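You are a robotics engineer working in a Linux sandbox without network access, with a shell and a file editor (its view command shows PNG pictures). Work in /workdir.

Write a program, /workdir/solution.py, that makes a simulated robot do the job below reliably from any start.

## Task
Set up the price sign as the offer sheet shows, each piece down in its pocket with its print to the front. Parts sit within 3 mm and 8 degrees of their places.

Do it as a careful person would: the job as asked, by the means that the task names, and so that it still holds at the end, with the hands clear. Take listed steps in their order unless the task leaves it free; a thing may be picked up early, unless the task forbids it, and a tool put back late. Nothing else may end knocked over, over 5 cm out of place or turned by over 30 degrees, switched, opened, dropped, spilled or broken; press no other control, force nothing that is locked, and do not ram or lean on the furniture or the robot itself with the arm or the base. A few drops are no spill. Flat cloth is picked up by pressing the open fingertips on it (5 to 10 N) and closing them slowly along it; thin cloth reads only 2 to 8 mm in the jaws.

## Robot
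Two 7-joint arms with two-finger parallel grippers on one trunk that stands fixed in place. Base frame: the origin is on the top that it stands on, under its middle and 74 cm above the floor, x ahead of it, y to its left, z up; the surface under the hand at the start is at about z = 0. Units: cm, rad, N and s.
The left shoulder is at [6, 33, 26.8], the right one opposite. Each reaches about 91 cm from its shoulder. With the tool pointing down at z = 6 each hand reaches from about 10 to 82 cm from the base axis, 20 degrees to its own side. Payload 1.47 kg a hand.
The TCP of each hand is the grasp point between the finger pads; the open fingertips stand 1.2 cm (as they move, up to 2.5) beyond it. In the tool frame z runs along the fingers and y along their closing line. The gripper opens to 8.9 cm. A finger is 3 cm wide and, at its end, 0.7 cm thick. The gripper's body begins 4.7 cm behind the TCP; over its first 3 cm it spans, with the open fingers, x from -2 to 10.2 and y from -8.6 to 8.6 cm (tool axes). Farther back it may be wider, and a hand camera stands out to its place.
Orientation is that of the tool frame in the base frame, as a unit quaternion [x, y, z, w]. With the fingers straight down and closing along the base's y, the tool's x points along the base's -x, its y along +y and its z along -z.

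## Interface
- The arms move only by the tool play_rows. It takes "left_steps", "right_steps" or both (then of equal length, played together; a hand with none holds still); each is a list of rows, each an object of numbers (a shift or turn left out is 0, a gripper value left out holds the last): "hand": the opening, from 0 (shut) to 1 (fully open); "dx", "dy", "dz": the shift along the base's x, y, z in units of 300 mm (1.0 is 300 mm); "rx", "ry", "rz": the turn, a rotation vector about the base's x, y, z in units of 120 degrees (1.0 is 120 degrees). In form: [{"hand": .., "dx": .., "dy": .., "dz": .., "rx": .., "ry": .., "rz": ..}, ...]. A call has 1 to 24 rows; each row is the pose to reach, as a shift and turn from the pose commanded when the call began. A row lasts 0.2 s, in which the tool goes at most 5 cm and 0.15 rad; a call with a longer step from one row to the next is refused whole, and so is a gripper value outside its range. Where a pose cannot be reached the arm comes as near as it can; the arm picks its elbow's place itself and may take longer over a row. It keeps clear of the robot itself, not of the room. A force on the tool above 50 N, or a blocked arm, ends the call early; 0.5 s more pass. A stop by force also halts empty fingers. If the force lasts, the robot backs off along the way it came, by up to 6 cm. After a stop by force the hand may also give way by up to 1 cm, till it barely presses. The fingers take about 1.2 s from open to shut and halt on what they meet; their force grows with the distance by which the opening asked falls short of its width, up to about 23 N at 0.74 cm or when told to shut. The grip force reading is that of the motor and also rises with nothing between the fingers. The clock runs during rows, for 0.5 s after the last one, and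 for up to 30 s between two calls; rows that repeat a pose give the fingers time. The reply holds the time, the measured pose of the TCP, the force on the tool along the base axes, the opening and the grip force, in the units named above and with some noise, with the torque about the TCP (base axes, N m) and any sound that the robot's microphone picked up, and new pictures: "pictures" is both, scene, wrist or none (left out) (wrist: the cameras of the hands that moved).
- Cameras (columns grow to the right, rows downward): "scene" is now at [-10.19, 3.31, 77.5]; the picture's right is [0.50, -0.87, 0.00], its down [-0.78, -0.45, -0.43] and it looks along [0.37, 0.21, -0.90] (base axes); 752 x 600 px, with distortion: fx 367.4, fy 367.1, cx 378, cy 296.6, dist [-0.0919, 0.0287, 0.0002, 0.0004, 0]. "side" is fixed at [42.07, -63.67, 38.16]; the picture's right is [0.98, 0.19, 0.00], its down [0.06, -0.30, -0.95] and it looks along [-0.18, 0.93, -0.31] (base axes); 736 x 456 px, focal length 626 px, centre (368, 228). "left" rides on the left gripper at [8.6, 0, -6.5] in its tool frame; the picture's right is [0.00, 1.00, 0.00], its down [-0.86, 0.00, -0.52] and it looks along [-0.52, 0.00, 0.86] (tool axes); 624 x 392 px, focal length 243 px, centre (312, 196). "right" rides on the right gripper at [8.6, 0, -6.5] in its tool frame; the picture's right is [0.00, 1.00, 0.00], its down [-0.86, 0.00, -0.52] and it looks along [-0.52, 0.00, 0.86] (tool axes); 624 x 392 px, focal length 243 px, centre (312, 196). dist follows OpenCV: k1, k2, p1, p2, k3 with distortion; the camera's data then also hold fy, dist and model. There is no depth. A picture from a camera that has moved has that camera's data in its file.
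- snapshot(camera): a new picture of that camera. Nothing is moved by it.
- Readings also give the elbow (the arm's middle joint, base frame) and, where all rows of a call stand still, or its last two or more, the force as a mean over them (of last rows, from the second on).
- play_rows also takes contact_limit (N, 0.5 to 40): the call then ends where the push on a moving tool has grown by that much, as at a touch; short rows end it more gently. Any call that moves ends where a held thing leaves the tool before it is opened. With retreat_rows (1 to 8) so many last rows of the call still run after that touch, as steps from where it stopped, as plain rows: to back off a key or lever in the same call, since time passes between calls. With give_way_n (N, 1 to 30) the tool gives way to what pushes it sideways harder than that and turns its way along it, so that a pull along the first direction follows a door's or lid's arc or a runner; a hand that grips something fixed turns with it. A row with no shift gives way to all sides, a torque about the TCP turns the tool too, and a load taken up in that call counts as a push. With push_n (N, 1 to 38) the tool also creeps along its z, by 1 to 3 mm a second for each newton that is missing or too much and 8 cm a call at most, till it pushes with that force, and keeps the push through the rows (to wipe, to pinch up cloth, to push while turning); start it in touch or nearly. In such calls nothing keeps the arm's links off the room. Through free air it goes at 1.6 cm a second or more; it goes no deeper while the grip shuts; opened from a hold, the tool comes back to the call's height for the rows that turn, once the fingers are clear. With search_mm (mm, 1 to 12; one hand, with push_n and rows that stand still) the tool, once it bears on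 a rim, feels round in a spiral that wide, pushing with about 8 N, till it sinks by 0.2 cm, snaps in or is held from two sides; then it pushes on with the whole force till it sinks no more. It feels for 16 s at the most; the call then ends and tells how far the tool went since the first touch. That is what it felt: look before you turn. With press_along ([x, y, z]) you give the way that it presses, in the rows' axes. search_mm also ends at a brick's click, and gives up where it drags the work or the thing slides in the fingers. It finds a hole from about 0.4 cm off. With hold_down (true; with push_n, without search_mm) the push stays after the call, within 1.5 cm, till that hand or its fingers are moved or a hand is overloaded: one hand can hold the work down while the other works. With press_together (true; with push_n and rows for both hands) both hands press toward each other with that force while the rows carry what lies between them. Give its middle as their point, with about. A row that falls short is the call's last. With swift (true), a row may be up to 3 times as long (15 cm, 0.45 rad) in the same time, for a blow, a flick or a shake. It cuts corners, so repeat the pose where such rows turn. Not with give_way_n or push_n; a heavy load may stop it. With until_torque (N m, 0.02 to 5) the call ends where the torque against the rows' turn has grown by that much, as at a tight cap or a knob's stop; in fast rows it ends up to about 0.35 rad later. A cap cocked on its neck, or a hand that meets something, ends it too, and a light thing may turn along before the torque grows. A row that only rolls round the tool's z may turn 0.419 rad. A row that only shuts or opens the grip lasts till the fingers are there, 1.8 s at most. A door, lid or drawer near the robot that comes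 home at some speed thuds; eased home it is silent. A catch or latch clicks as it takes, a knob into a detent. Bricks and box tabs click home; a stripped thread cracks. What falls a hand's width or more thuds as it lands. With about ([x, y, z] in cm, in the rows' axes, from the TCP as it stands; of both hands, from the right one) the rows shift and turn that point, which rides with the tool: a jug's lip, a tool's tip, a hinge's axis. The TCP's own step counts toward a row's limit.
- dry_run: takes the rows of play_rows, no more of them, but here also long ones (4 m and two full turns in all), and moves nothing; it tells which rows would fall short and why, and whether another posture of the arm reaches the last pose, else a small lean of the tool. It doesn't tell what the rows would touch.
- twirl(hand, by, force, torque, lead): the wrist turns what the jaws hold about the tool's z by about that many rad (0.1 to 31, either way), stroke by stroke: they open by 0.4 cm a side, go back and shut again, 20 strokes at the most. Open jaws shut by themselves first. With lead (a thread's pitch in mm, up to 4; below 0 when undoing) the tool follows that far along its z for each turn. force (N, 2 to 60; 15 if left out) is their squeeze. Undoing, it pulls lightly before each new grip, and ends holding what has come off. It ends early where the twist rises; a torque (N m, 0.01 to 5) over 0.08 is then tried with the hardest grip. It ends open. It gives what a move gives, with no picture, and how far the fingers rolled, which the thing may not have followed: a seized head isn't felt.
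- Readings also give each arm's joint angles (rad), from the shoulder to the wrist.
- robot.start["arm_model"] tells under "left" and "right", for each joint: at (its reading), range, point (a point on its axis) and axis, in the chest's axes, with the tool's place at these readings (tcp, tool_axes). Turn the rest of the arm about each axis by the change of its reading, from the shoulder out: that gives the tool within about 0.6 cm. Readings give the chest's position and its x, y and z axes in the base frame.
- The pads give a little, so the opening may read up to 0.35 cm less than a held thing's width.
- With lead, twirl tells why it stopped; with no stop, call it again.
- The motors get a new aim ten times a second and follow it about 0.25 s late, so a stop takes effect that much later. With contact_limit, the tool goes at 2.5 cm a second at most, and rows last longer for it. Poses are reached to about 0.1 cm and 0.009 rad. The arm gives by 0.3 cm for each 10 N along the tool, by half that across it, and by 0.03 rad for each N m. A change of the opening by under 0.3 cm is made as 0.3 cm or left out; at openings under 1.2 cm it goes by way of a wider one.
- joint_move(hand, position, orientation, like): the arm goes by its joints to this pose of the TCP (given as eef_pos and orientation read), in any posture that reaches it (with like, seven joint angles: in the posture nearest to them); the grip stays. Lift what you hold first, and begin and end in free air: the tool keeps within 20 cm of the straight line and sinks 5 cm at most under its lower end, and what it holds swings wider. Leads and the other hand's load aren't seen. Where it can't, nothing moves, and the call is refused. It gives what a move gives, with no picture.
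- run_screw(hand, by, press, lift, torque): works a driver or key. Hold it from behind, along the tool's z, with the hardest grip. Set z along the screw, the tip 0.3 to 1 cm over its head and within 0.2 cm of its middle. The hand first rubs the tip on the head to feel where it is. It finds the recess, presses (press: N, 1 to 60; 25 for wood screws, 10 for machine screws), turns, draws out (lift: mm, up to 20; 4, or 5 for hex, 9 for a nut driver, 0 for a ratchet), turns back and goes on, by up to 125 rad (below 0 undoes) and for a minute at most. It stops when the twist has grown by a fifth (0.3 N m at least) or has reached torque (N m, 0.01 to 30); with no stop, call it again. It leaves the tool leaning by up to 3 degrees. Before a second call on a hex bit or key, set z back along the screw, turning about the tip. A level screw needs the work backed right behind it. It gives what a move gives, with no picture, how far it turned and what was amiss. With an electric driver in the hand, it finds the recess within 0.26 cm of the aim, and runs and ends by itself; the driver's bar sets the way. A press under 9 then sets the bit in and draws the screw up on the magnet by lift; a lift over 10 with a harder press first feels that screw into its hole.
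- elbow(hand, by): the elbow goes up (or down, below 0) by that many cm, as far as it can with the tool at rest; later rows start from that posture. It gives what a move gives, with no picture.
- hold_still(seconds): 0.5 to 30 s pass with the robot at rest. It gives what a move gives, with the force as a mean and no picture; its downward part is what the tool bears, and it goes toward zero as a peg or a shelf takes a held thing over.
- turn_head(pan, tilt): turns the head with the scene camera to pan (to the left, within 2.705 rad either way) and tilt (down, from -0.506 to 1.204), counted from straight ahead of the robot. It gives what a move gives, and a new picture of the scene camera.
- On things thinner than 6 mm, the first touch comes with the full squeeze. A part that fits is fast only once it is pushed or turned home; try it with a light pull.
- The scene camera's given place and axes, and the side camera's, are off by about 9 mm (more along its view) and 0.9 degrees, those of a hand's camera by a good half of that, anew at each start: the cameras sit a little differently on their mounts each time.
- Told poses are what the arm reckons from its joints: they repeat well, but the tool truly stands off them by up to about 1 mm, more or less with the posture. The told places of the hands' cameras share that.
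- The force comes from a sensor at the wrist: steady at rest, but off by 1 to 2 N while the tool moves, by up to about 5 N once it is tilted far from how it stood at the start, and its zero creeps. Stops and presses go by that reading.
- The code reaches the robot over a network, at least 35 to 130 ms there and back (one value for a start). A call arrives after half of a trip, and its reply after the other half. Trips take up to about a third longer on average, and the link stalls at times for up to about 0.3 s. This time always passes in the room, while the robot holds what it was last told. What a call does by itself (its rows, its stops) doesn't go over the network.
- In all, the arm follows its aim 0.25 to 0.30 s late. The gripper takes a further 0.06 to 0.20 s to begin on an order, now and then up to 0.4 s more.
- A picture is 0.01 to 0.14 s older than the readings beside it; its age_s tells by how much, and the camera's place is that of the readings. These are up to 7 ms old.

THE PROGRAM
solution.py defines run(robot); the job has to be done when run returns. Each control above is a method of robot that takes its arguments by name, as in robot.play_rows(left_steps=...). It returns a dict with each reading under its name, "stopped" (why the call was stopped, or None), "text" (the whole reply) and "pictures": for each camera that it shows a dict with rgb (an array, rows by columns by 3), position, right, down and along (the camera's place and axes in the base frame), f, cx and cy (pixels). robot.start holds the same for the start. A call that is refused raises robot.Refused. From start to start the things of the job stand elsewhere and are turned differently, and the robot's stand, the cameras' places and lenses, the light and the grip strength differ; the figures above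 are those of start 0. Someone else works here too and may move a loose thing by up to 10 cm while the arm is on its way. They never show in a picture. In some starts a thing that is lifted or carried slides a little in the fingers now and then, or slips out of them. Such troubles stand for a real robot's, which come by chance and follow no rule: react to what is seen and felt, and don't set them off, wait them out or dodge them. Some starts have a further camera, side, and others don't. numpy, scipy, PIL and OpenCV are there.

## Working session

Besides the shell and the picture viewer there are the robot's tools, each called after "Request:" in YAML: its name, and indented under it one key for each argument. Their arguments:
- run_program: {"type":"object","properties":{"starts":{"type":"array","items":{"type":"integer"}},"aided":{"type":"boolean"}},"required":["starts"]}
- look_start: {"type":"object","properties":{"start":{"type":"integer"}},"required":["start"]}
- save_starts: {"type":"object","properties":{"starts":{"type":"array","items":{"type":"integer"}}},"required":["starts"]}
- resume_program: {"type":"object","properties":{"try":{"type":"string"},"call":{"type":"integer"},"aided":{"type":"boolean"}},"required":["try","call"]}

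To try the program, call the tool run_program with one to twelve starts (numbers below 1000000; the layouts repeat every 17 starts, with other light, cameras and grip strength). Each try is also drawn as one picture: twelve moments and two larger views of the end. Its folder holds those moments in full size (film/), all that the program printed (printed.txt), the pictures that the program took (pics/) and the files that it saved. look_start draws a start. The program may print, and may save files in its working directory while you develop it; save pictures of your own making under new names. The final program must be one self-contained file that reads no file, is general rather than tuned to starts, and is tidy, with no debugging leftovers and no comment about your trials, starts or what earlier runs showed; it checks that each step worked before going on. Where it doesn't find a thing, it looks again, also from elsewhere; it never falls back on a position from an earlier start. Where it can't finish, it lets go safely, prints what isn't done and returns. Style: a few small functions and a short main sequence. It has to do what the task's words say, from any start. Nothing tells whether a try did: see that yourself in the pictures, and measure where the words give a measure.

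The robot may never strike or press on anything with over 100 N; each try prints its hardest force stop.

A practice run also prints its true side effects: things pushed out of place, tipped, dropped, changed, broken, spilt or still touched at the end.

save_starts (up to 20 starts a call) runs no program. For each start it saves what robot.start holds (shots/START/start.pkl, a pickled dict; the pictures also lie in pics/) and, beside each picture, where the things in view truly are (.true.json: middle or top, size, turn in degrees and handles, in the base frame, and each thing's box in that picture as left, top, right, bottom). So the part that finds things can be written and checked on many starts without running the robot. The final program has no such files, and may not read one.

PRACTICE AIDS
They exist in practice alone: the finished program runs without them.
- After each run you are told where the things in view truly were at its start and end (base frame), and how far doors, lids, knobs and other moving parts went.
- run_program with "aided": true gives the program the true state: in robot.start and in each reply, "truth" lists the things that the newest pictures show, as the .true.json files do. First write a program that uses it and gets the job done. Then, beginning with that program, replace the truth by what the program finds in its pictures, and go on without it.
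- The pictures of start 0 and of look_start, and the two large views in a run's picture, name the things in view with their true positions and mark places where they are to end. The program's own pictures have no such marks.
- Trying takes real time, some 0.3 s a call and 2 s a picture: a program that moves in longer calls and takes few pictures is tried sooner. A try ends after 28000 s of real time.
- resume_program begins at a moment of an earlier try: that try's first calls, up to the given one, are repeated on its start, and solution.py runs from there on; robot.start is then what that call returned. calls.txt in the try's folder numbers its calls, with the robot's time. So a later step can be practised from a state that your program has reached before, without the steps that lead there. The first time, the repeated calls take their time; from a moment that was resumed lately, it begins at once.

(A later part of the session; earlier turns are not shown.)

Request:
run_program:
  starts: [0,5,6,9]
  aided: true

```text
start 0: the program ran to its end; ended at 1771 s after 1128 calls; force stops 0; side effects: none; picture: runs/009_start0/film.png
truly, at the start (base frame, cm): offer header middle [18.6, 42.0, 2.4], turned 94.0 degrees; cola plate middle [47.3, 23.1, 2.4], turned 102.0 degrees; number two block middle [15.6, 12.3, 2.4], turned 52.0 degrees; number eight block middle [29.9, -9.4, 2.4], turned 95.0 degrees; number zero block middle [44.9, 12.5, 2.4], turned 98.0 degrees; juice plate middle [46.1, 41.6, 2.4], turned 105.0 degrees; number four block middle [52.5, 9.0, 2.4], turned 150.0 degrees; number seven block middle [32.0, 3.6, 2.4], turned 71.0 degrees; number five block middle [10.9, -14.0, 2.4], turned -97.0 degrees; water plate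 middle [32.5, 41.5, 2.4], turned -85.0 degrees; tea plate middle [23.2, 55.5, 2.4], turned -83.0 degrees; price sign stand middle [32.0, 20.3, 5.5], turned -90.0 degrees; number three block middle [23.0, -7.0, 2.4], turned -90.0 degrees; number one block middle [31.2, -14.5, 2.4], turned -93.0 degrees; offer sheet middle [67.8, 25.7, 13.3], turned -84.0 degrees
truly, at the end (base frame, cm): offer header middle [36.9, 20.2, 12.4], turned -91.0 degrees; cola plate middle [32.0, 27.1, 8.2], turned -91.0 degrees; number two block middle [31.9, 19.9, 8.2], turned -90.0 degrees; number eight block middle [31.8, 14.7, 8.2], turned -89.0 degrees; number zero block middle [31.8, 10.4, 8.2], turned -90.0 degrees; juice plate middle [27.0, 27.3, 4.0], turned -90.0 degrees; number four block middle [26.8, 20.0, 4.0], turned -90.0 degrees; number seven block middle [26.8, 14.7, 4.0], turned -90.0 degrees; number five block middle [26.8, 10.6, 4.0], turned -91.0 degrees; tea plate middle [23.2, 55.5, 2.4], turned -83.0 degrees
Looking again, as the stand is not to be seen.
Looking again, as the stand is not to be seen.
Looking again, as the stand is not to be seen.
Looking again, as the stand is not to be seen.
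Looking again, as the stand is not to be seen.
Looking again, as the stand is not to be seen.
Looking again, as the stand is not to be seen.
Looking again, as the stand is not to be seen.
Looking again, as the stand is not to be seen.
Looking again, as the stand is not to be seen.
Looking again, as the stand is not to be seen.
Looking again, as the stand is not to be seen.
Looking again, as the stand is not to be seen.
Looking again, as the stand is not to be seen.
Looking again, as the stand is not to be seen.
Looking again, as the stand is not to be seen.
Looking again, as the stand is not to be seen.
Looking again, as the stand is not to be seen.
Looking again, as the stand is not to be seen.
Looking again, as the stand is not to be seen.
Looking again, as the stand is not to be seen.
Looking again, as the stand is not to be seen.
Looking again, as the stand is not to be seen.
Looking again, as the stand is not to be seen.
Looking again, as the stand is not to be seen.
Looking again, as the stand is not to be seen.
Looking again, as the stand is not to be seen.
Looking again, as the stand is not to be seen.
Looking again, as the stand is not to be seen.
Not done: filling pocket 1 from the lower left; filling pocket 2 from the lower left; filling pocket 3 from the lower left; filling pocket 4 from the lower left; filling pocket 5 from the lower left; filling pocket 6 from the lower left; filling pocket 7 from the lower left; filling pocket 8 from the lower left; filling pocket 9 from the lower left.

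start 5: the program ran to its end; ended at 3085 s after 1640 calls; force stops 0; side effects: none; picture: runs/009_start5/film.png
truly, at the start (base frame, cm): offer header middle [43.8, 32.5, 2.4], turned -178.0 degrees; cola plate middle [49.1, 23.8, 2.4], turned -60.0 degrees; number two block middle [20.2, -7.6, 2.4], turned -122.0 degrees; number eight block middle [14.3, -11.4, 2.4], turned 9.0 degrees; number zero block middle [40.4, -32.1, 2.4], turned -107.0 degrees; juice plate middle [37.9, 37.1, 2.4], turned 17.0 degrees; number four block middle [43.3, -5.5, 2.4], turned 81.0 degrees; number seven block middle [45.1, 2.4, 2.4], turned 106.0 degrees; number five block middle [15.4, -17.9, 2.4], turned 117.0 degrees; price sign stand middle [32.0, 5.3, 5.5], turned -90.0 degrees; water plate middle [32.5, 26.5, 2.4], turned -85.0 degrees; number one block middle [31.2, -29.5, 2.4], turned -93.0 degrees; offer sheet middle [65.6, 0.6, 13.3], turned -88.0 degrees; number three block middle [23.0, -22.0, 2.4], turned -90.0 degrees; tea plate middle [23.2, 40.5, 2.4], turned -83.0 degrees
truly, at the end (base frame, cm): offer header middle [37.0, 5.4, 12.4], turned -90.0 degrees; cola plate middle [43.0, 28.0, 2.4], turned -90.0 degrees; number two block middle [32.0, 5.0, 8.2], turned -90.0 degrees; number eight block middle [32.0, -0.2, 8.2], turned -90.0 degrees; number zero block middle [32.0, -4.4, 8.2], turned -90.0 degrees; juice plate middle [43.0, -20.9, 2.4], turned -90.0 degrees; number four block middle [27.0, 5.0, 4.0], turned -90.0 degrees; number seven block middle [27.0, -0.2, 4.0], turned -90.0 degrees; number five block middle [29.4, -13.1, 0.7], turned 157.0 degrees; tea plate middle [23.2, 40.5, 2.4], turned -83.0 degrees
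Looking again, as a piece does not go all the way down.
Looking again, as the left arm was stopped: stopped in row 6 (left hand): the held thing left the tool; the commanded pose is now the measured one.
Looking again, as a piece does not go all the way down.
Looking again, as a piece does not go all the way down.
Looking again, as the stand is not to be seen.
Looking again, as the right arm was stopped: stopped in row 7 (right hand): the held thing left the tool; the commanded pose is now the measured one.
Looking again, as the right arm was stopped: stopped in row 22 (right hand): the held thing left the tool; the commanded pose is now the measured one.
Looking again, as the stand is not to be seen.
Looking again, as the right arm was stopped: stopped in row 9 (right hand): the held thing left the tool; the commanded pose is now the measured one.
Looking again, as the right arm was stopped: stopped in row 10 (right hand): the held thing left the tool; the commanded pose is now the measured one.
Looking again, as the stand is not to be seen.
Looking again, as the stand is not to be seen.
Looking again, as the stand is not to be seen.
Looking again, as no piece is to be seen for filling pocket 6 from the lower left.
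Looking again, as the stand is not to be seen.
Looking again, as the stand is not to be seen.
Looking again, as the stand is not to be seen.
Looking again, as the stand is not to be seen.
Looking again, as the stand is not to be seen.
Looking again, as the stand is not to be seen.
Not done: filling pocket 1 from the lower left; filling pocket 4 from the lower left; filling pocket 6 from the lower left; filling pocket 7 from the lower left; putting back the spare piece at [ 23. -22.].

start 6: the program ran to its end; ended at 1739 s after 1043 calls; force stops 0; side effects: none; picture: runs/009_start6/film.png
truly, at the start (base frame, cm): offer header middle [42.4, 11.5, 2.4], turned -83.0 degrees; cola plate middle [42.9, 40.9, 2.4], turned 129.0 degrees; number two block middle [45.4, -3.6, 2.4], turned -2.0 degrees; number eight block middle [20.8, -8.9, 2.4], turned -104.0 degrees; number zero block middle [2.9, -12.2, 2.4], turned -170.0 degrees; juice plate middle [35.0, 54.5, 2.4], turned 15.0 degrees; number four block middle [44.8, -8.9, 2.4], turned -91.0 degrees; number seven block middle [54.7, -13.3, 2.4], turned 134.0 degrees; number five block middle [36.1, -33.8, 2.4], turned -69.0 degrees; price sign stand middle [32.0, 10.3, 5.5], turned -90.0 degrees; number one block middle [31.2, -24.5, 2.4], turned -93.0 degrees; offer sheet middle [59.3, 19.3, 13.3], turned -91.0 degrees; number three block middle [23.0, -17.0, 2.4], turned -90.0 degrees; water plate middle [32.5, 31.5, 2.4], turned -85.0 degrees
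truly, at the end (base frame, cm): offer header middle [42.4, 11.5, 2.4], turned -83.0 degrees; cola plate middle [32.0, 17.3, 8.2], turned -90.0 degrees; number two block middle [32.0, 10.0, 8.2], turned -90.0 degrees; number eight block middle [18.7, 7.0, 2.4], turned -96.0 degrees; number zero block middle [2.9, -12.2, 2.4], turned -170.0 degrees; juice plate middle [27.0, 17.4, 4.0], turned -89.0 degrees; number four block middle [27.0, 10.0, 4.0], turned -90.0 degrees; number seven block middle [27.0, 4.8, 4.0], turned -90.0 degrees; number five block middle [27.0, 0.6, 4.0], turned -90.0 degrees; number three block middle [23.0, -17.0, 2.4], turned -90.0 degrees; number one block middle [31.2, -24.5, 2.4], turned -93.0 degrees; price sign stand middle [32.0, 10.3, 5.5], turned -90.0 degrees; tea plate middle [23.2, 45.5, 2.4], turned -83.0 degrees
Looking again, as the left arm was stopped: stopped in row 15 (left hand): the held thing left the tool; the commanded pose is now the measured one.
Looking again, as the stand is not to be seen.
Looking again, as the stand is not to be seen.
Looking again, as the right arm was stopped: stopped in row 13 (right hand): the held thing left the tool; the commanded pose is now the measured one.
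Looking again, as no piece is to be seen for filling pocket 5 from the lower left.
Looking again, as the stand is not to be seen.
Looking again, as the left arm was stopped: stopped in row 6 (left hand): the force on the tool changed by as much as was asked; the commanded pose now lies on the row's line, as far along as the tool got.
Looking again, as no piece is to be seen for filling pocket 5 from the lower left.
Looking again, as the stand is not to be seen.
Looking again, as the stand is not to be seen.
Looking again, as no piece is to be seen for filling pocket 5 from the lower left.
Looking again, as the stand is not to be seen.
Looking again, as the stand is not to be seen.
Looking again, as no piece is to be seen for filling pocket 5 from the lower left.
Looking again, as no piece is to be seen for filling pocket 5 from the lower left.
Looking again, as no piece is to be seen for filling pocket 5 from the lower left.
Looking again, as the left arm was stopped: stopped in row 6 (left hand): the force on the tool changed by as much as was asked; the commanded pose now lies on the row's line, as far along as the tool got.
Looking again, as the stand is not to be seen.
Looking again, as the stand is not to be seen.
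Looking again, as the stand is not to be seen.
Looking again, as the right arm finds no way to park.
Looking again, as the right arm finds no way to park.
Looking again, as the right arm finds no way to park.
Looking again, as the right arm finds no way to park.
Looking again, as the right arm finds no way to park.
Looking again, as the right arm finds no way to park.
Looking again, as the right arm finds no way to park.
Looking again, as the right arm finds no way to park.
Looking again, as the right arm finds no way to park.
Looking again, as the right arm finds no way to park.
Not done: filling pocket 1 from the lower left; filling pocket 5 from the lower left; filling pocket 7 from the lower left; filling pocket 8 from the lower left; filling pocket 9 from the lower left.

start 9: the program ran to its end; ended at 1742 s after 1156 calls; force stops 0; side effects: none; picture: runs/009_start9/film.png
truly, at the start (base frame, cm): offer header middle [14.3, 12.4, 2.4], turned -175.0 degrees; cola plate middle [40.9, 38.1, 2.4], turned -59.0 degrees; number two block middle [49.3, 19.2, 2.4], turned -41.0 degrees; number eight block middle [36.3, -7.6, 2.4], turned 19.0 degrees; number zero block middle [44.6, -17.2, 2.4], turned 52.0 degrees; juice plate middle [47.6, 10.4, 2.4], turned 77.0 degrees; number four block middle [46.6, -2.4, 2.4], turned 87.0 degrees; number seven block middle [31.3, -30.3, 2.4], turned 163.0 degrees; number five block middle [16.1, -16.8, 2.4], turned -158.0 degrees; price sign stand middle [32.0, 10.3, 5.5], turned -90.0 degrees; water plate middle [32.5, 31.5, 2.4], turned -85.0 degrees; number one block middle [31.2, -24.5, 2.4], turned -93.0 degrees; number three block middle [23.0, -17.0, 2.4], turned -90.0 degrees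; offer sheet middle [65.7, 18.9, 13.3], turned -81.0 degrees
truly, at the end (base frame, cm): offer header middle [37.0, 10.3, 12.4], turned -90.0 degrees; cola plate middle [32.0, 17.4, 8.2], turned -90.0 degrees; number two block middle [32.0, 10.0, 8.2], turned -90.0 degrees; number eight block middle [32.0, 4.8, 8.2], turned -90.0 degrees; number zero block middle [32.0, 0.6, 8.2], turned -90.0 degrees; juice plate middle [27.0, 17.3, 4.0], turned -90.0 degrees; number four block middle [27.0, 10.0, 4.0], turned -90.0 degrees; number seven block middle [27.0, 4.9, 4.0], turned -90.0 degrees; number five block middle [27.0, 0.6, 4.0], turned -90.0 degrees; tea plate middle [23.2, 45.5, 2.4], turned -83.0 degrees
Looking again, as a piece does not go all the way down.
Looking again, as a piece is not where it should be.
Looking again, as the stand is not to be seen.
Looking again, as the stand is not to be seen.
Looking again, as the stand is not to be seen.
Looking again, as the stand is not to be seen.
Looking again, as the stand is not to be seen.
Looking again, as the stand is not to be seen.
Looking again, as the stand is not to be seen.
Looking again, as the stand is not to be seen.
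Looking again, as the stand is not to be seen.
Looking again, as the stand is not to be seen.
Looking again, as the stand is not to be seen.
Looking again, as the stand is not to be seen.
Looking again, as the stand is not to be seen.
Looking again, as the stand is not to be seen.
Looking again, as the stand is not to be seen.
Looking again, as the stand is not to be seen.
Looking again, as the stand is not to be seen.
Looking again, as the stand is not to be seen.
Looking again, as the stand is not to be seen.
Looking again, as the stand is not to be seen.
Looking again, as the stand is not to be seen.
Looking again, as the stand is not to be seen.
Looking again, as the stand is not to be seen.
Looking again, as the stand is not to be seen.
Looking again, as the stand is not to be seen.
Looking again, as the stand is not to be seen.
Looking again, as the stand is not to be seen.
Looking again, as the stand is not to be seen.
Not done: filling pocket 2 from the lower left; filling pocket 3 from the lower left; filling pocket 4 from the lower left; filling pocket 5 from the lower left; filling pocket 6 from the lower left; filling pocket 7 from the lower left; filling pocket 8 from the lower left; filling pocket 9 from the lower left.
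```

```bash
cd /workdir; ls -la runs/009_start*/log.pkl; for s in 0 9; do echo "== $s"; grep -v "^SURVEY\|stand is not to be seen" runs/009_start$s/out.txt | cut -c1-330; done
```

```text
-rw-r--r-- 1 agent agent 156796106 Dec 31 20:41 runs/009_start0/log.pkl
-rw-r--r-- 1 agent agent 222382904 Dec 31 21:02 runs/009_start5/log.pkl
-rw-r--r-- 1 agent agent 135991274 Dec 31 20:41 runs/009_start6/log.pkl
-rw-r--r-- 1 agent agent 148843421 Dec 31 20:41 runs/009_start9/log.pkl
== 0
   REFUSED joint_move [19.91 44.95 17.64] [-1.77 -1.25  0.11  3.1   0.72  1.64  1.04] it found no way there; nothing moved
   REFUSED joint_move [19.91 44.95 17.64] [-1.77 -1.25  0.11  3.1   0.72  1.64  1.04] it found no way there; nothing moved
   REFUSED joint_move [19.91 44.95 17.64] [-1.77 -1.25  0.11  3.1   0.72  1.64  1.04] it found no way there; nothing moved
   REFUSED joint_move [19.91 44.95 17.64] [-1.78 -1.26  0.12  3.1   0.73  1.64  1.04] it found no way there; nothing moved
   REFUSED joint_move [19.91 44.95 17.64] [-1.78 -1.26  0.12  3.1   0.73  1.64  1.04] it found no way there; nothing moved
   REFUSED joint_move [21.11 44.43 19.37] [-1.64 -1.15  0.08  3.02  0.7   1.62  1.02] it found no way there; nothing moved
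  views 23 pieces 13 cpu 29 call 64 chosen juice four seven five cola two eight zero offer | cola err 0.05 up [0 0 1] ->5 mis 0.16 off 16.87 168deg
 carry juice l up [0 0 1] > [0 0 1] [27.1 27.4  4. ] w 1.4 lean 0 roll 0 cost -0.2 call 71 t 129.6
 carry four l up [0 0 1] > [0 0 1] [27.1 20.1  4. ] w 1.4 lean 0 roll 0 cost -0.2 call 85 t 153.2
   STOPPED play_rows call 89 t 164.6 stopped in row 11 (left hand): the force on the tool changed by as much as was asked; the 
   SEARCH t: 182.3 left_eef_pos: [26.77, 20.14, 6.74] left_orientation: [0.706, 0.708, 0.002, 0.009] left_force: [-1.5, -5.9, 7.6] left_mean force: [-0.44, -0.39, 7.45] left_ft_torque: [-0.17, 0.08, 0.07] left_grip_width: 1.4 left_finger_force: 23.5 left_joint angles: [0.3, -0.52, 0.34, 3.032, 0.295, 0.606, 1.929] left_elbow: [-
   residual [-0.29  0.07  0.06] [-1.5 -5.9  7.6]
 carry seven l up [0 0 1] > [0 0 1] [27.1 14.8  4. ] w 1.4 lean 0 roll 0 cost -0.2 call 100 t 196.5
   STOPPED play_rows call 104 t 207.2 stopped in row 12 (left hand): the force on the tool changed by as much as was asked; the 
   STOPPED play_rows call 105 t 209.8 stopped in row 1 (left hand): it sank and bears again, or is held from two sides; the comm
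   SEARCH t: 209.8 left_eef_pos: [26.92, 14.74, 6.69] left_orientation: [0.706, 0.708, 0.002, 0.001] left_force: [-0.3, -0.2, 0.5] left_mean force: [-2.52, -0.73, 6.66] left_ft_torque: [0.02, 0.0, 0.0] left_grip_width: 1.4 left_finger_force: 22.6 left_joint angles: [0.346, -0.363, 0.438, 2.909, 0.272, 0.578, 2.103] left_elbow: [
 carry five r up [0 0 1] > [0 0 1] [27.1 10.7  4. ] w 1.4 lean 0 roll 0 cost -0.2 call 116 t 227.7
 carry cola l up [0 0 1] > [0 0 1] [32.1 27.4  8.2] w 1.4 lean 0 roll 0 cost -0.2 call 130 t 253.9
   STOPPED play_rows call 134 t 265.4 stopped in row 13 (left hand): the force on the tool changed by as much as was asked; the 
   STOPPED play_rows call 135 t 271.2 stopped in row 1 (left hand): it sank and bears again, or is held from two sides; the comm
   SEARCH t: 271.2 left_eef_pos: [31.85, 27.28, 10.88] left_orientation: [0.71, 0.705, 0.006, 0.006] left_force: [-0.8, -0.2, 0.7] left_mean force: [-2.9, -0.75, 6.36] left_ft_torque: [0.03, 0.02, -0.02] left_grip_width: 1.4 left_finger_force: 22.6 left_joint angles: [-0.063, -0.581, 0.326, 2.918, 0.25, 0.78, 1.6] left_elbow: [-
   residual [-0.21 -0.14  0.  ] [-0.8 -0.2  0.7]
 carry two l up [0 0 1] > [0 0 1] [32.1 20.1  8.2] w 1.4 lean 0 roll 0 cost -0.2 call 145 t 285.3
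   STOPPED play_rows call 149 t 299.0 stopped in row 11 (left hand): the force on the tool changed by as much as was asked; the 
   STOPPED play_rows call 150 t 301.4 stopped in row 1 (left hand): it sank and bears again, or is held from two sides; the comm
   SEARCH t: 301.4 left_eef_pos: [31.95, 20.07, 10.86] left_orientation: [0.707, 0.708, 0.001, 0.001] left_force: [-0.2, -0.6, 0.6] left_mean force: [-3.45, 0.47, 5.74] left_ft_torque: [0.07, 0.06, 0.01] left_grip_width: 1.4 left_finger_force: 23.1 left_joint angles: [-0.049, -0.494, 0.559, 2.822, 0.365, 0.78, 1.761] left_elbow:
 carry eight r up [0 0 1] > [0 0 1] [32.1 14.8  8.2] w 1.4 lean 0 roll 0 cost -0.2 call 161 t 317.6
   STOPPED play_rows call 165 t 328.8 stopped in row 13 (right hand): the force on the tool changed by as much as was asked; the
   SEARCH t: 346.5 left_eef_pos: [7.92, 61.12, 35.01] left_orientation: [0.732, 0.681, 0.015, -0.013] left_force: [0.0, -0.8, -0.2] left_mean force: [-0.05, -0.69, -0.02] left_ft_torque: [0.1, 0.01, 0.01] left_grip_width: 2.41 left_finger_force: 0.0 left_joint angles: [-1.538, -0.702, 0.021, 2.3, 0.017, 1.501, -0.023] left_elbow
   residual [-0.15  0.14  0.02] [ -6.1 -14.2  12.8]
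 carry zero l up [0 0 1] > [0 0 1] [32.1 10.7  8.2] w 1.4 lean 0 roll 9 cost 1.2 call 177 t 364.8
   STOPPED play_rows call 181 t 375.7 stopped in row 13 (left hand): the force on the tool changed by as much as was asked; the 
   STOPPED play_rows call 182 t 382.5 stopped in row 1 (left hand): it sank and bears again, or is held from two sides; the comm
   SEARCH t: 382.5 left_eef_pos: [31.9, 10.49, 10.89] left_orientation: [0.706, 0.708, 0.005, 0.003] left_force: [0.4, -0.6, 0.6] left_mean force: [-2.07, -0.09, 7.09] left_ft_torque: [0.08, 0.01, 0.01] left_grip_width: 1.4 left_finger_force: 22.9 left_joint angles: [0.988, -0.237, -0.276, 2.663, -0.113, 0.707, 2.379] left_elbow
   residual [-0.16 -0.16  0.01] [ 0.4 -0.6  0.6]
 carry offer l up [0 0 1] > [0 0 1] [37.1 20.4 12.4] w 1.4 lean -14 roll 0 cost -0.0 call 192 t 398.3
   STOPPED play_rows call 196 t 412.2 stopped in row 13 (left hand): the force on the tool changed by as much as was asked; the 
   SEARCH t: 430.1 left_eef_pos: [36.79, 19.55, 14.85] left_orientation: [0.704, 0.697, 0.105, -0.085] left_force: [0.0, 0.0, 7.8] left_mean force: [-0.24, -0.93, 6.03] left_ft_torque: [0.03, 0.14, 0.32] left_grip_width: 1.4 left_finger_force: 23.0 left_joint angles: [0.216, -0.269, 0.332, 2.545, -0.195, 0.972, 2.213] left_elbow
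   residual [-0.27 -0.18 -0.14] [0.  0.  7.8]
>> Not done: filling pocket 1 from the lower left; filling pocket 2 from the lower left; filling pocket 3 from the lower left; filling pocket 4 from the lower left; filling pocket 5 from the lower left; filling pocket 6 from the lower left; filling pocket 7 from the lower left; filling pocket 8 from the lower left; filling pocke
END t 1771.0 cpu 162
== 9
  views 24 pieces 13 cpu 34 call 59 chosen juice four seven five cola two eight zero offer | offer err 0.04 up [0 0 1] ->9 mis 0.19 off 24.89 85deg | tea err 0.02 up [0 0 1] UNREAD
 carry juice l up [0 0 1] > [0 0 1] [27.  17.5  4. ] w 1.4 lean 0 roll 0 cost -0.2 call 67 t 143.1
   STOPPED play_rows call 71 t 155.1 stopped in row 12 (left hand): the force on the tool changed by as much as was asked; the 
   STOPPED play_rows call 72 t 157.6 stopped in row 1 (left hand): it sank and bears again, or is held from two sides; the comm
   SEARCH t: 157.6 left_eef_pos: [26.96, 17.21, 6.73] left_orientation: [0.707, 0.708, 0.0, 0.002] left_force: [-0.4, 0.3, 0.7] left_mean force: [-1.79, -0.92, 6.18] left_ft_torque: [-0.05, 0.0, -0.01] left_grip_width: 1.4 left_finger_force: 27.7 left_joint angles: [0.175, -0.456, 0.576, 2.95, 0.422, 0.623, 1.923] left_elbow: [-
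   residual [-0.08 -0.24  0.05] [-0.4  0.3  0.7]
 carry four l up [0 0 1] > [0 0 1] [27.  10.1  4. ] w 1.4 lean 0 roll 0 cost -0.2 call 82 t 170.8
   STOPPED play_rows call 86 t 179.2 stopped in row 1 (left hand): the held thing left the tool; the commanded pose is now the 
   SEARCH t: 196.5 left_eef_pos: [27.48, 10.04, 9.65] left_orientation: [0.708, 0.706, -0.001, 0.001] left_force: [-1.4, -0.9, 7.8] left_mean force: [-1.24, -0.27, 7.97] left_ft_torque: [0.0, 0.03, -0.02] left_grip_width: 0.0 left_finger_force: 22.4 left_joint angles: [0.885, -0.298, -0.072, 2.77, -0.03, 0.667, 2.407] left_elbow
>> Looking again, as a piece does not go all the way down.
  views 24 pieces 13 cpu 26 call 145 chosen juice four seven five cola two eight zero offer | four err 0.07 up [0 0 1] ->2 mis 0.03 off 0.56 19deg
 carry four l up [0 0 1] > [0 0 1] [27.1 10.1  4. ] w 1.4 lean 0 roll 0 cost 0.1 call 153 t 320.6
 carry seven r up [0 0 1] > [0 0 1] [27.1  4.8  4. ] w 1.4 lean 0 roll 0 cost -0.2 call 167 t 343.9
   STOPPED play_rows call 171 t 356.1 stopped in row 12 (right hand): the force on the tool changed by as much as was asked; the
   residual [-0.04 -0.03  0.45] [ 0.1 -0.2  1.1]
 carry five r up [0 0 1] > [0 0 1] [27.1  0.6  4. ] w 1.4 lean 0 roll 0 cost -0.2 call 181 t 368.5
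 carry cola l up [0 0 1] > [0 0 1] [32.  17.4  8.2] w 1.4 lean 0 roll 0 cost -0.2 call 195 t 394.0
   STOPPED play_rows call 198 t 401.6 stopped in row 12 (left hand): the force on the tool changed by as much as was asked; the 
   STOPPED play_rows call 199 t 404.5 stopped in row 1 (left hand): it sank and bears again, or is held from two sides; the comm
   SEARCH t: 404.5 left_eef_pos: [31.94, 17.34, 10.87] left_orientation: [0.707, 0.707, -0.002, -0.001] left_force: [-0.4, -0.9, 0.7] left_mean force: [-1.76, -0.83, 6.18] left_ft_torque: [0.01, 0.03, 0.01] left_grip_width: 1.4 left_finger_force: 28.3 left_joint angles: [0.759, -0.384, -0.234, 2.787, -0.126, 0.733, 2.206] left_e
 carry two l up [0 0 1] > [0 0 1] [32.1 10.1  8.2] w 1.4 lean 0 roll 0 cost -0.2 call 209 t 415.3
 carry eight r up [0 0 1] > [0 0 1] [32.1  4.8  8.2] w 1.4 lean 14 roll 0 cost -0.0 call 223 t 440.7
 carry zero r up [0 0 1] > [0 0 1] [32.1  0.7  8.2] w 1.4 lean 0 roll 0 cost -0.2 call 237 t 464.5
 carry offer l up [0 0 1] > [0 0 1] [37.1 10.4 12.4] w 1.4 lean 0 roll 0 cost -0.2 call 252 t 493.9
>> Looking again, as a piece is not where it should be.
   REFUSED joint_move [10.92 54.96 33.  ] [-1.4  -0.73 -0.01  2.34  0.06  1.69  0.38] it found no way there; nothing moved
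>> Not done: filling pocket 2 from the lower left; filling pocket 3 from the lower left; filling pocket 4 from the lower left; filling pocket 5 from the lower left; filling pocket 6 from the lower left; filling pocket 7 from the lower left; filling pocket 8 from the lower left; filling pocket 9 from the lower left.
END t 1742.0 cpu 187
```

```bash
cd /workdir && for s in 5; do echo "== $s"; grep -v "stand is not to be seen\|^>> Looking again, as the .* arm was" runs/009_start$s/out.txt | sed 's/number //; s/the commanded pose.*//; s/stopped in row//' | cut -c1-300; done
```

```text
== 5
SURVEY 1 call 0 t 0
  views 24 pieces 13 cpu 21 call 57 chosen juice four seven five cola two eight zero offer | offer err 0.12 up [0 0 1] ->9 mis 0.27 off 29.71 88deg | juice err 0.09 up [0 0 1] ->1 mis 0.17 off 27.01 107deg | tea err 0.08 up [0 0 1] UNREAD | seven err 0.16 up [0 0 1] UNREAD ->3 mis 0.30 off 18.31 15d
 carry juice l up [0 0 1] > [0 0 1] [27.  12.3  4. ] w 1.4 lean 0 roll 0 cost -0.2 call 65 t 126.1
   STOPPED play_rows call 69 t 140.3  13 (left hand): the force on the tool changed by as much as was asked; the 
   residual [-0.   -0.02  0.24] [-0.5 -0.7  0.5]
 carry four r up [0 0 1] > [0 0 1] [27.  5.  4.] w 1.4 lean 0 roll 9 cost 1.7 call 80 t 159.0
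 carry seven r up [0 0 1] > [0 0 1] [ 43.  -14.    2.4] w 1.4 lean -14 roll 0 cost 0.2 call 94 t 181.8
   STOPPED play_rows call 96 t 188.4  9 (right hand): the held thing left the tool; 
>> Looking again, as a piece does not go all the way down.
SURVEY 2 call 98 t 191.2
  views 22 pieces 13 cpu 24 call 149 chosen juice four seven five cola two eight zero NONE | juice err 0.12 up [0 0 1] UNREAD ->1 mis 0.30 off 0.17 2deg | eight err 0.06 up [0 0 1] ->7 mis 0.17 off 21.75 98deg
 carry juice l up [0 0 1] > [0 0 1] [36.  49.   2.4] w 1.4 lean 0 roll 0 cost 0.1 call 157 t 307.4
SURVEY 3 call 162 t 318.2
  views 22 pieces 13 cpu 19 call 213 chosen juice four seven five cola two eight zero offer | offer err 0.13 up [0 0 1] ->9 mis 0.29 off 29.66 88deg
 carry juice l up [0 0 1] > [0 0 1] [27.  12.3  4. ] w 1.4 lean 0 roll 0 cost -0.2 call 221 t 434.3
   STOPPED play_rows call 222 t 435.9  6 (left hand): the held thing left the tool; 
SURVEY 4 call 224 t 438.6
  views 22 pieces 13 cpu 24 call 273 chosen juice four seven five cola two eight zero offer | cola err 0.13 up [0 0 1] ->5 mis 0.19 off 21.27 30deg
 carry juice l up [0 0 1] > [0 0 1] [27.  12.3  4. ] w 1.4 lean 0 roll 0 cost -0.2 call 281 t 548.1
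   STOPPED play_rows call 284 t 555.6  12 (left hand): the force on the tool changed by as much as was asked; the 
   STOPPED play_rows call 285 t 561.8  1 (left hand): it sank and bears again, or is held from two sides; the comm
   SEARCH t: 561.8 left_eef_pos: [26.98, 12.2, 7.27] left_orientation: [-0.702, 0.712, 0.001, 0.002] left_force: [0.8, -0.2, 0.3] left_mean force: [-0.9, -0.77, 7.49] left_ft_torque: [0.06, 0.04, 0.0] left_grip_width: 1.39 left_finger_force: 28.4 left_joint angles: [0.028, -0.401, 0.845, 2.829, 0.49
   STOPPED play_rows call 287 t 570.9  23 (left hand): the force on the tool changed by as much as was asked; the 
>> Looking again, as a piece does not go all the way down.
SURVEY 5 call 289 t 573.8
  views 22 pieces 13 cpu 22 call 339 chosen juice four seven five cola two eight zero offer | juice err 0.06 up [0 0 1] ->1 mis 0.18 off 38.60 2deg | tea err 0.10 up [0 0 1] UNREAD | cola err 0.15 up [0 0 1] ->5 mis 0.16 off 21.24 30deg
 carry juice l up [0 0 1] > [0 0 1] [27.1 12.3  4. ] w 1.4 lean 0 roll 0 cost -0.2 call 347 t 678.0
 carry seven r up [0 0 1] > [0 0 1] [27.  -0.3  4. ] w 1.4 lean 0 roll 0 cost -0.2 call 361 t 702.5
 carry five r up [0 0 1] > [0 0 1] [27.  -4.5  4. ] w 1.4 lean -14 roll 0 cost -0.0 call 375 t 728.2
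   STOPPED play_rows call 379 t 739.0  12 (right hand): the force on the tool changed by as much as was asked; the
   STOPPED play_rows call 380 t 746.1  1 (right hand): it sank and bears again, or is held from two sides; the com
   SEARCH t: 746.1 left_eef_pos: [7.99, 61.19, 34.96] left_orientation: [0.731, 0.682, 0.015, -0.012] left_force: [0.4, -0.3, 0.0] left_mean force: [0.43, -0.27, -0.04] left_ft_torque: [0.03, 0.05, 0.0] left_grip_width: 2.41 left_finger_force: 0.1 left_joint angles: [-1.534, -0.696, 0.021, 2.299, 0.
   STOPPED play_rows call 383 t 756.1  10 (right hand): the force on the tool changed by as much as was asked; the
>> Looking again, as a piece does not go all the way down.
SURVEY 6 call 385 t 758.8
  views 20 pieces 13 cpu 23 call 431 chosen juice four seven five cola two eight zero offer | juice err 0.05 up [0 0 1] UNREAD ->1 mis 0.30 off 0.01 1deg | offer err 0.11 up [0 0 1] ->9 mis 0.18 off 29.72 88deg | two err 0.14 up [0 0 1] UNREAD ->6 mis 0.30 off 18.24 34deg
 carry juice l up [0 0 1] > [0 0 1] [ 43.  -21.    2.4] w 1.4 lean 0 roll 0 cost 0.1 call 439 t 870.1
SURVEY 7 call 445 t 884.5
SURVEY 8 call 476 t 928.0
  views 20 pieces 12 cpu 21 call 524 chosen juice four seven NONE cola two eight zero offer | 
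 carry juice r up [0 0 1] > [0 0 1] [27.1 12.3  4. ] w 1.4 lean 0 roll 0 cost -0.2 call 531 t 1038.7
   STOPPED play_rows call 532 t 1040.5  7 (right hand): the held thing left the tool; 
SURVEY 9 call 534 t 1043.2
  views 21 pieces 13 cpu 19 call 584 chosen juice four seven five cola two eight zero offer | offer err 0.12 up [0 0 1] ->9 mis 0.28 off 29.67 88deg | zero err 0.11 up [0 0 1] ->8 mis 0.18 off 29.57 16deg
 carry juice r up [0 0 1] > [0 0 1] [27.  12.3  4. ] w 1.4 lean 0 roll 0 cost -0.2 call 591 t 1145.7
   STOPPED play_rows call 595 t 1158.2  12 (right hand): the force on the tool changed by as much as was asked; the
   STOPPED play_rows call 596 t 1161.0  1 (right hand): it sank and bears again, or is held from two sides; the com
   SEARCH t: 1161.0 left_eef_pos: [7.98, 61.18, 34.99] left_orientation: [0.732, 0.681, 0.014, -0.014] left_force: [0.5, 0.2, 0.3] left_mean force: [0.38, 0.06, 0.53] left_ft_torque: [-0.04, 0.05, 0.01] left_grip_width: 8.84 left_finger_force: 0.0 left_joint angles: [-1.538, -0.696, 0.026, 2.299, 0.
 carry five r up [0 0 1] > [0 0 1] [27.  -4.4  4. ] w 1.4 lean -14 roll 0 cost -0.0 call 606 t 1174.7
   STOPPED play_rows call 607 t 1179.6  22 (right hand): the held thing left the tool; 
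SURVEY 10 call 609 t 1182.3
  views 20 pieces 13 cpu 20 call 655 chosen juice four seven five cola two eight zero offer | juice err 0.06 up [0 0 1] ->1 mis 0.24 off 0.06 1deg | four err 0.11 up [0 0 1] ->2 mis 0.25 off 0.08 2deg | offer err 0.13 up [0 0 1] ->9 mis 0.18 off 29.72 88deg | five err 0.12 up [1 0 0] ->4 mis 0.04 of
 carry three r up [0 0 1] > [0 0 1] [ 22.  -21.    2.4] w 1.4 lean 0 roll 0 cost -0.2 call 662 t 1291.2
SURVEY 11 call 667 t 1300.7
SURVEY 12 call 699 t 1345.3
  views 20 pieces 13 cpu 19 call 745 chosen juice four seven five cola two eight zero offer | offer err 0.11 up [0 0 1] ->9 mis 0.19 off 29.70 88deg | cola err 0.14 up [0 0 1] ->5 mis 0.16 off 21.23 30deg | five err 0.12 up [1 0 0] ->4 mis 0.05 off 9.47 110deg
 carry five r up [1 0 0] > [0 0 1] [ 29.  -14.    2.4] w 1.4 lean 29 roll -20 cost 3.2 call 752 t 1450.1
   STOPPED play_rows call 753 t 1452.4  9 (right hand): the held thing left the tool; 
SURVEY 13 call 755 t 1455.1
  views 21 pieces 13 cpu 26 call 803 chosen juice four seven five cola two eight zero offer | juice err 0.06 up [0 0 1] UNREAD ->1 mis 0.30 off 0.06 1deg | offer err 0.10 up [0 0 1] ->9 mis 0.17 off 29.72 88deg | five err 0.09 up [0 1 0] UNREAD ->4 mis 0.30 off 8.16 101deg
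 carry juice l up [0 0 1] > [0 0 1] [ 43.  -21.    2.4] w 1.4 lean 0 roll 0 cost 0.1 call 811 t 1570.0
SURVEY 14 call 817 t 1584.0
  views 20 pieces 13 cpu 21 call 864 chosen juice four seven five cola two eight zero offer | offer err 0.10 up [0 0 1] ->9 mis 0.25 off 29.71 88deg | five err 0.08 up [0 1 0] UNREAD ->4 mis 0.30 off 8.13 101deg
 carry five r up [0 1 0] > [1 0 0] [ 29.  -14.    1.6] w 4.8 lean -59 roll 0 cost 3.2 call 871 t 1688.3
   STOPPED play_rows call 872 t 1690.7  10 (right hand): the held thing left the tool; 
SURVEY 15 call 874 t 1693.8
  views 22 pieces 13 cpu 24 call 928 chosen juice four seven five cola two eight zero offer | eight err 0.11 up [0 0 1] UNREAD ->7 mis 0.30 off 21.83 82deg | five err 0.05 up [0 1 0] UNREAD ->4 mis 0.30 off 9.60 134deg | one err 0.07 up [0 0 1] UNREAD
 carry three r up [0 0 1] > [0 0 1] [ 22.  -21.    2.4] w 1.4 lean 0 roll 0 cost -0.2 call 935 t 1817.8
SURVEY 16 call 940 t 1827.7
  views 20 pieces 13 cpu 23 call 988 chosen juice four seven five cola two eight zero offer | five err 0.05 up [0 1 0] UNREAD ->4 mis 0.30 off 9.59 108deg
 carry three r up [0 0 1] > [0 0 1] [ 22.  -21.    2.4] w 1.4 lean -14 roll 0 cost -0.0 call 995 t 1944.1
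SURVEY 17 call 1000 t 1954.0
  views 20 pieces 13 cpu 22 call 1048 chosen juice four seven five cola two eight zero offer | five err 0.06 up [0 1 0] UNREAD ->4 mis 0.30 off 9.61 108deg
 carry three r up [0 0 1] > [0 0 1] [ 22.  -21.    2.4] w 1.4 lean 0 roll 0 cost -0.2 call 1055 t 2070.1
SURVEY 18 call 1060 t 2080.5
  views 20 pieces 13 cpu 20 call 1108 chosen juice four seven five cola two eight zero offer | offer err 0.11 up [0 0 1] ->9 mis 0.16 off 29.71 88deg | tea err 0.08 up [0 0 1] UNREAD | five err 0.06 up [0 1 0] UNREAD ->4 mis 0.30 off 9.59 134deg
 carry three r up [0 0 1] > [0 0 1] [ 22.  -21.    2.4] w 1.4 lean -14 roll 0 cost -0.0 call 1115 t 2194.3
SURVEY 19 call 1120 t 2204.6
  views 20 pieces 13 cpu 26 call 1168 chosen juice four seven five cola two eight zero offer | five err 0.06 up [0 1 0] UNREAD ->4 mis 0.30 off 9.61 134deg
 carry cola l up [0 0 1] > [0 0 1] [32.1 12.3  8.2] w 1.4 lean 0 roll 0 cost -0.2 call 1176 t 2325.7
 carry two r up [0 0 1] > [0 0 1] [32.   5.   8.2] w 1.4 lean 0 roll 0 cost -0.2 call 1190 t 2351.0
   STOPPED play_rows call 1193 t 2359.0  13 (right hand): the force on the tool changed by as much as was asked; the
 carry eight r up [0 0 1] > [0 0 1] [32.  -0.3  8.2] w 1.4 lean 0 roll 0 cost -0.2 call 1203 t 2371.2
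 carry zero r up [0 0 1] > [0 0 1] [32.  -4.5  8.2] w 1.4 lean 0 roll 0 cost -0.2 call 1216 t 2391.2
 carry offer l up [0 0 1] > [0 0 1] [37.   5.2 12.4] w 1.4 lean 0 roll 0 cost -0.2 call 1230 t 2413.2
 carry three r up [0 0 1] > [0 0 1] [ 23.  -22.1   2.4] w 1.4 lean 0 roll 0 cost -0.2 call 1244 t 2439.0
SURVEY 20 call 1249 t 2448.8
SURVEY 21 call 1281 t 2494.0
SURVEY 22 call 1313 t 2540.0
SURVEY 23 call 1345 t 2586.1
  views 19 pieces 11 cpu 21 call 1391 chosen juice four seven five cola NONE NONE zero offer | cola err 0.15 up [0 0 1] ->5 mis 0.18 off 0.04 1deg | five err 0.03 up [0 1 0] UNREAD ->4 mis 0.30 off 9.55 134deg
>> Looking again, as no piece is to be seen for filling pocket 6 from the lower left.
SURVEY 24 call 1391 t 2683.0
SURVEY 25 call 1423 t 2729.9
SURVEY 26 call 1455 t 2776.4
SURVEY 27 call 1487 t 2818.6
SURVEY 28 call 1519 t 2864.4
SURVEY 29 call 1551 t 2907.8
  views 18 pieces 12 cpu 20 call 1595 chosen juice four seven five cola two NONE zero offer | two err 0.74 up [0 0 1] ->6 mis 0.21 off 0.83 22deg | offer err 0.14 up [0 0 1] ->9 mis 0.17 off 0.17 0deg | five err 0.06 up [0 1 0] UNREAD ->4 mis 0.30 off 9.56 108deg
 carry cola l up [0 0 1] > [0 0 1] [43.  28.   2.4] w 1.4 lean 14 roll 0 cost 0.4 call 1603 t 3026.2
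SURVEY 30 call 1608 t 3037.0
>> Not done: filling pocket 1 from the lower left; filling pocket 4 from the lower left; filling pocket 6 from the lower left; filling pocket 7 from the lower left; putting back the spare piece at [ 23. -22.].
END t 3084.7 cpu 493
```

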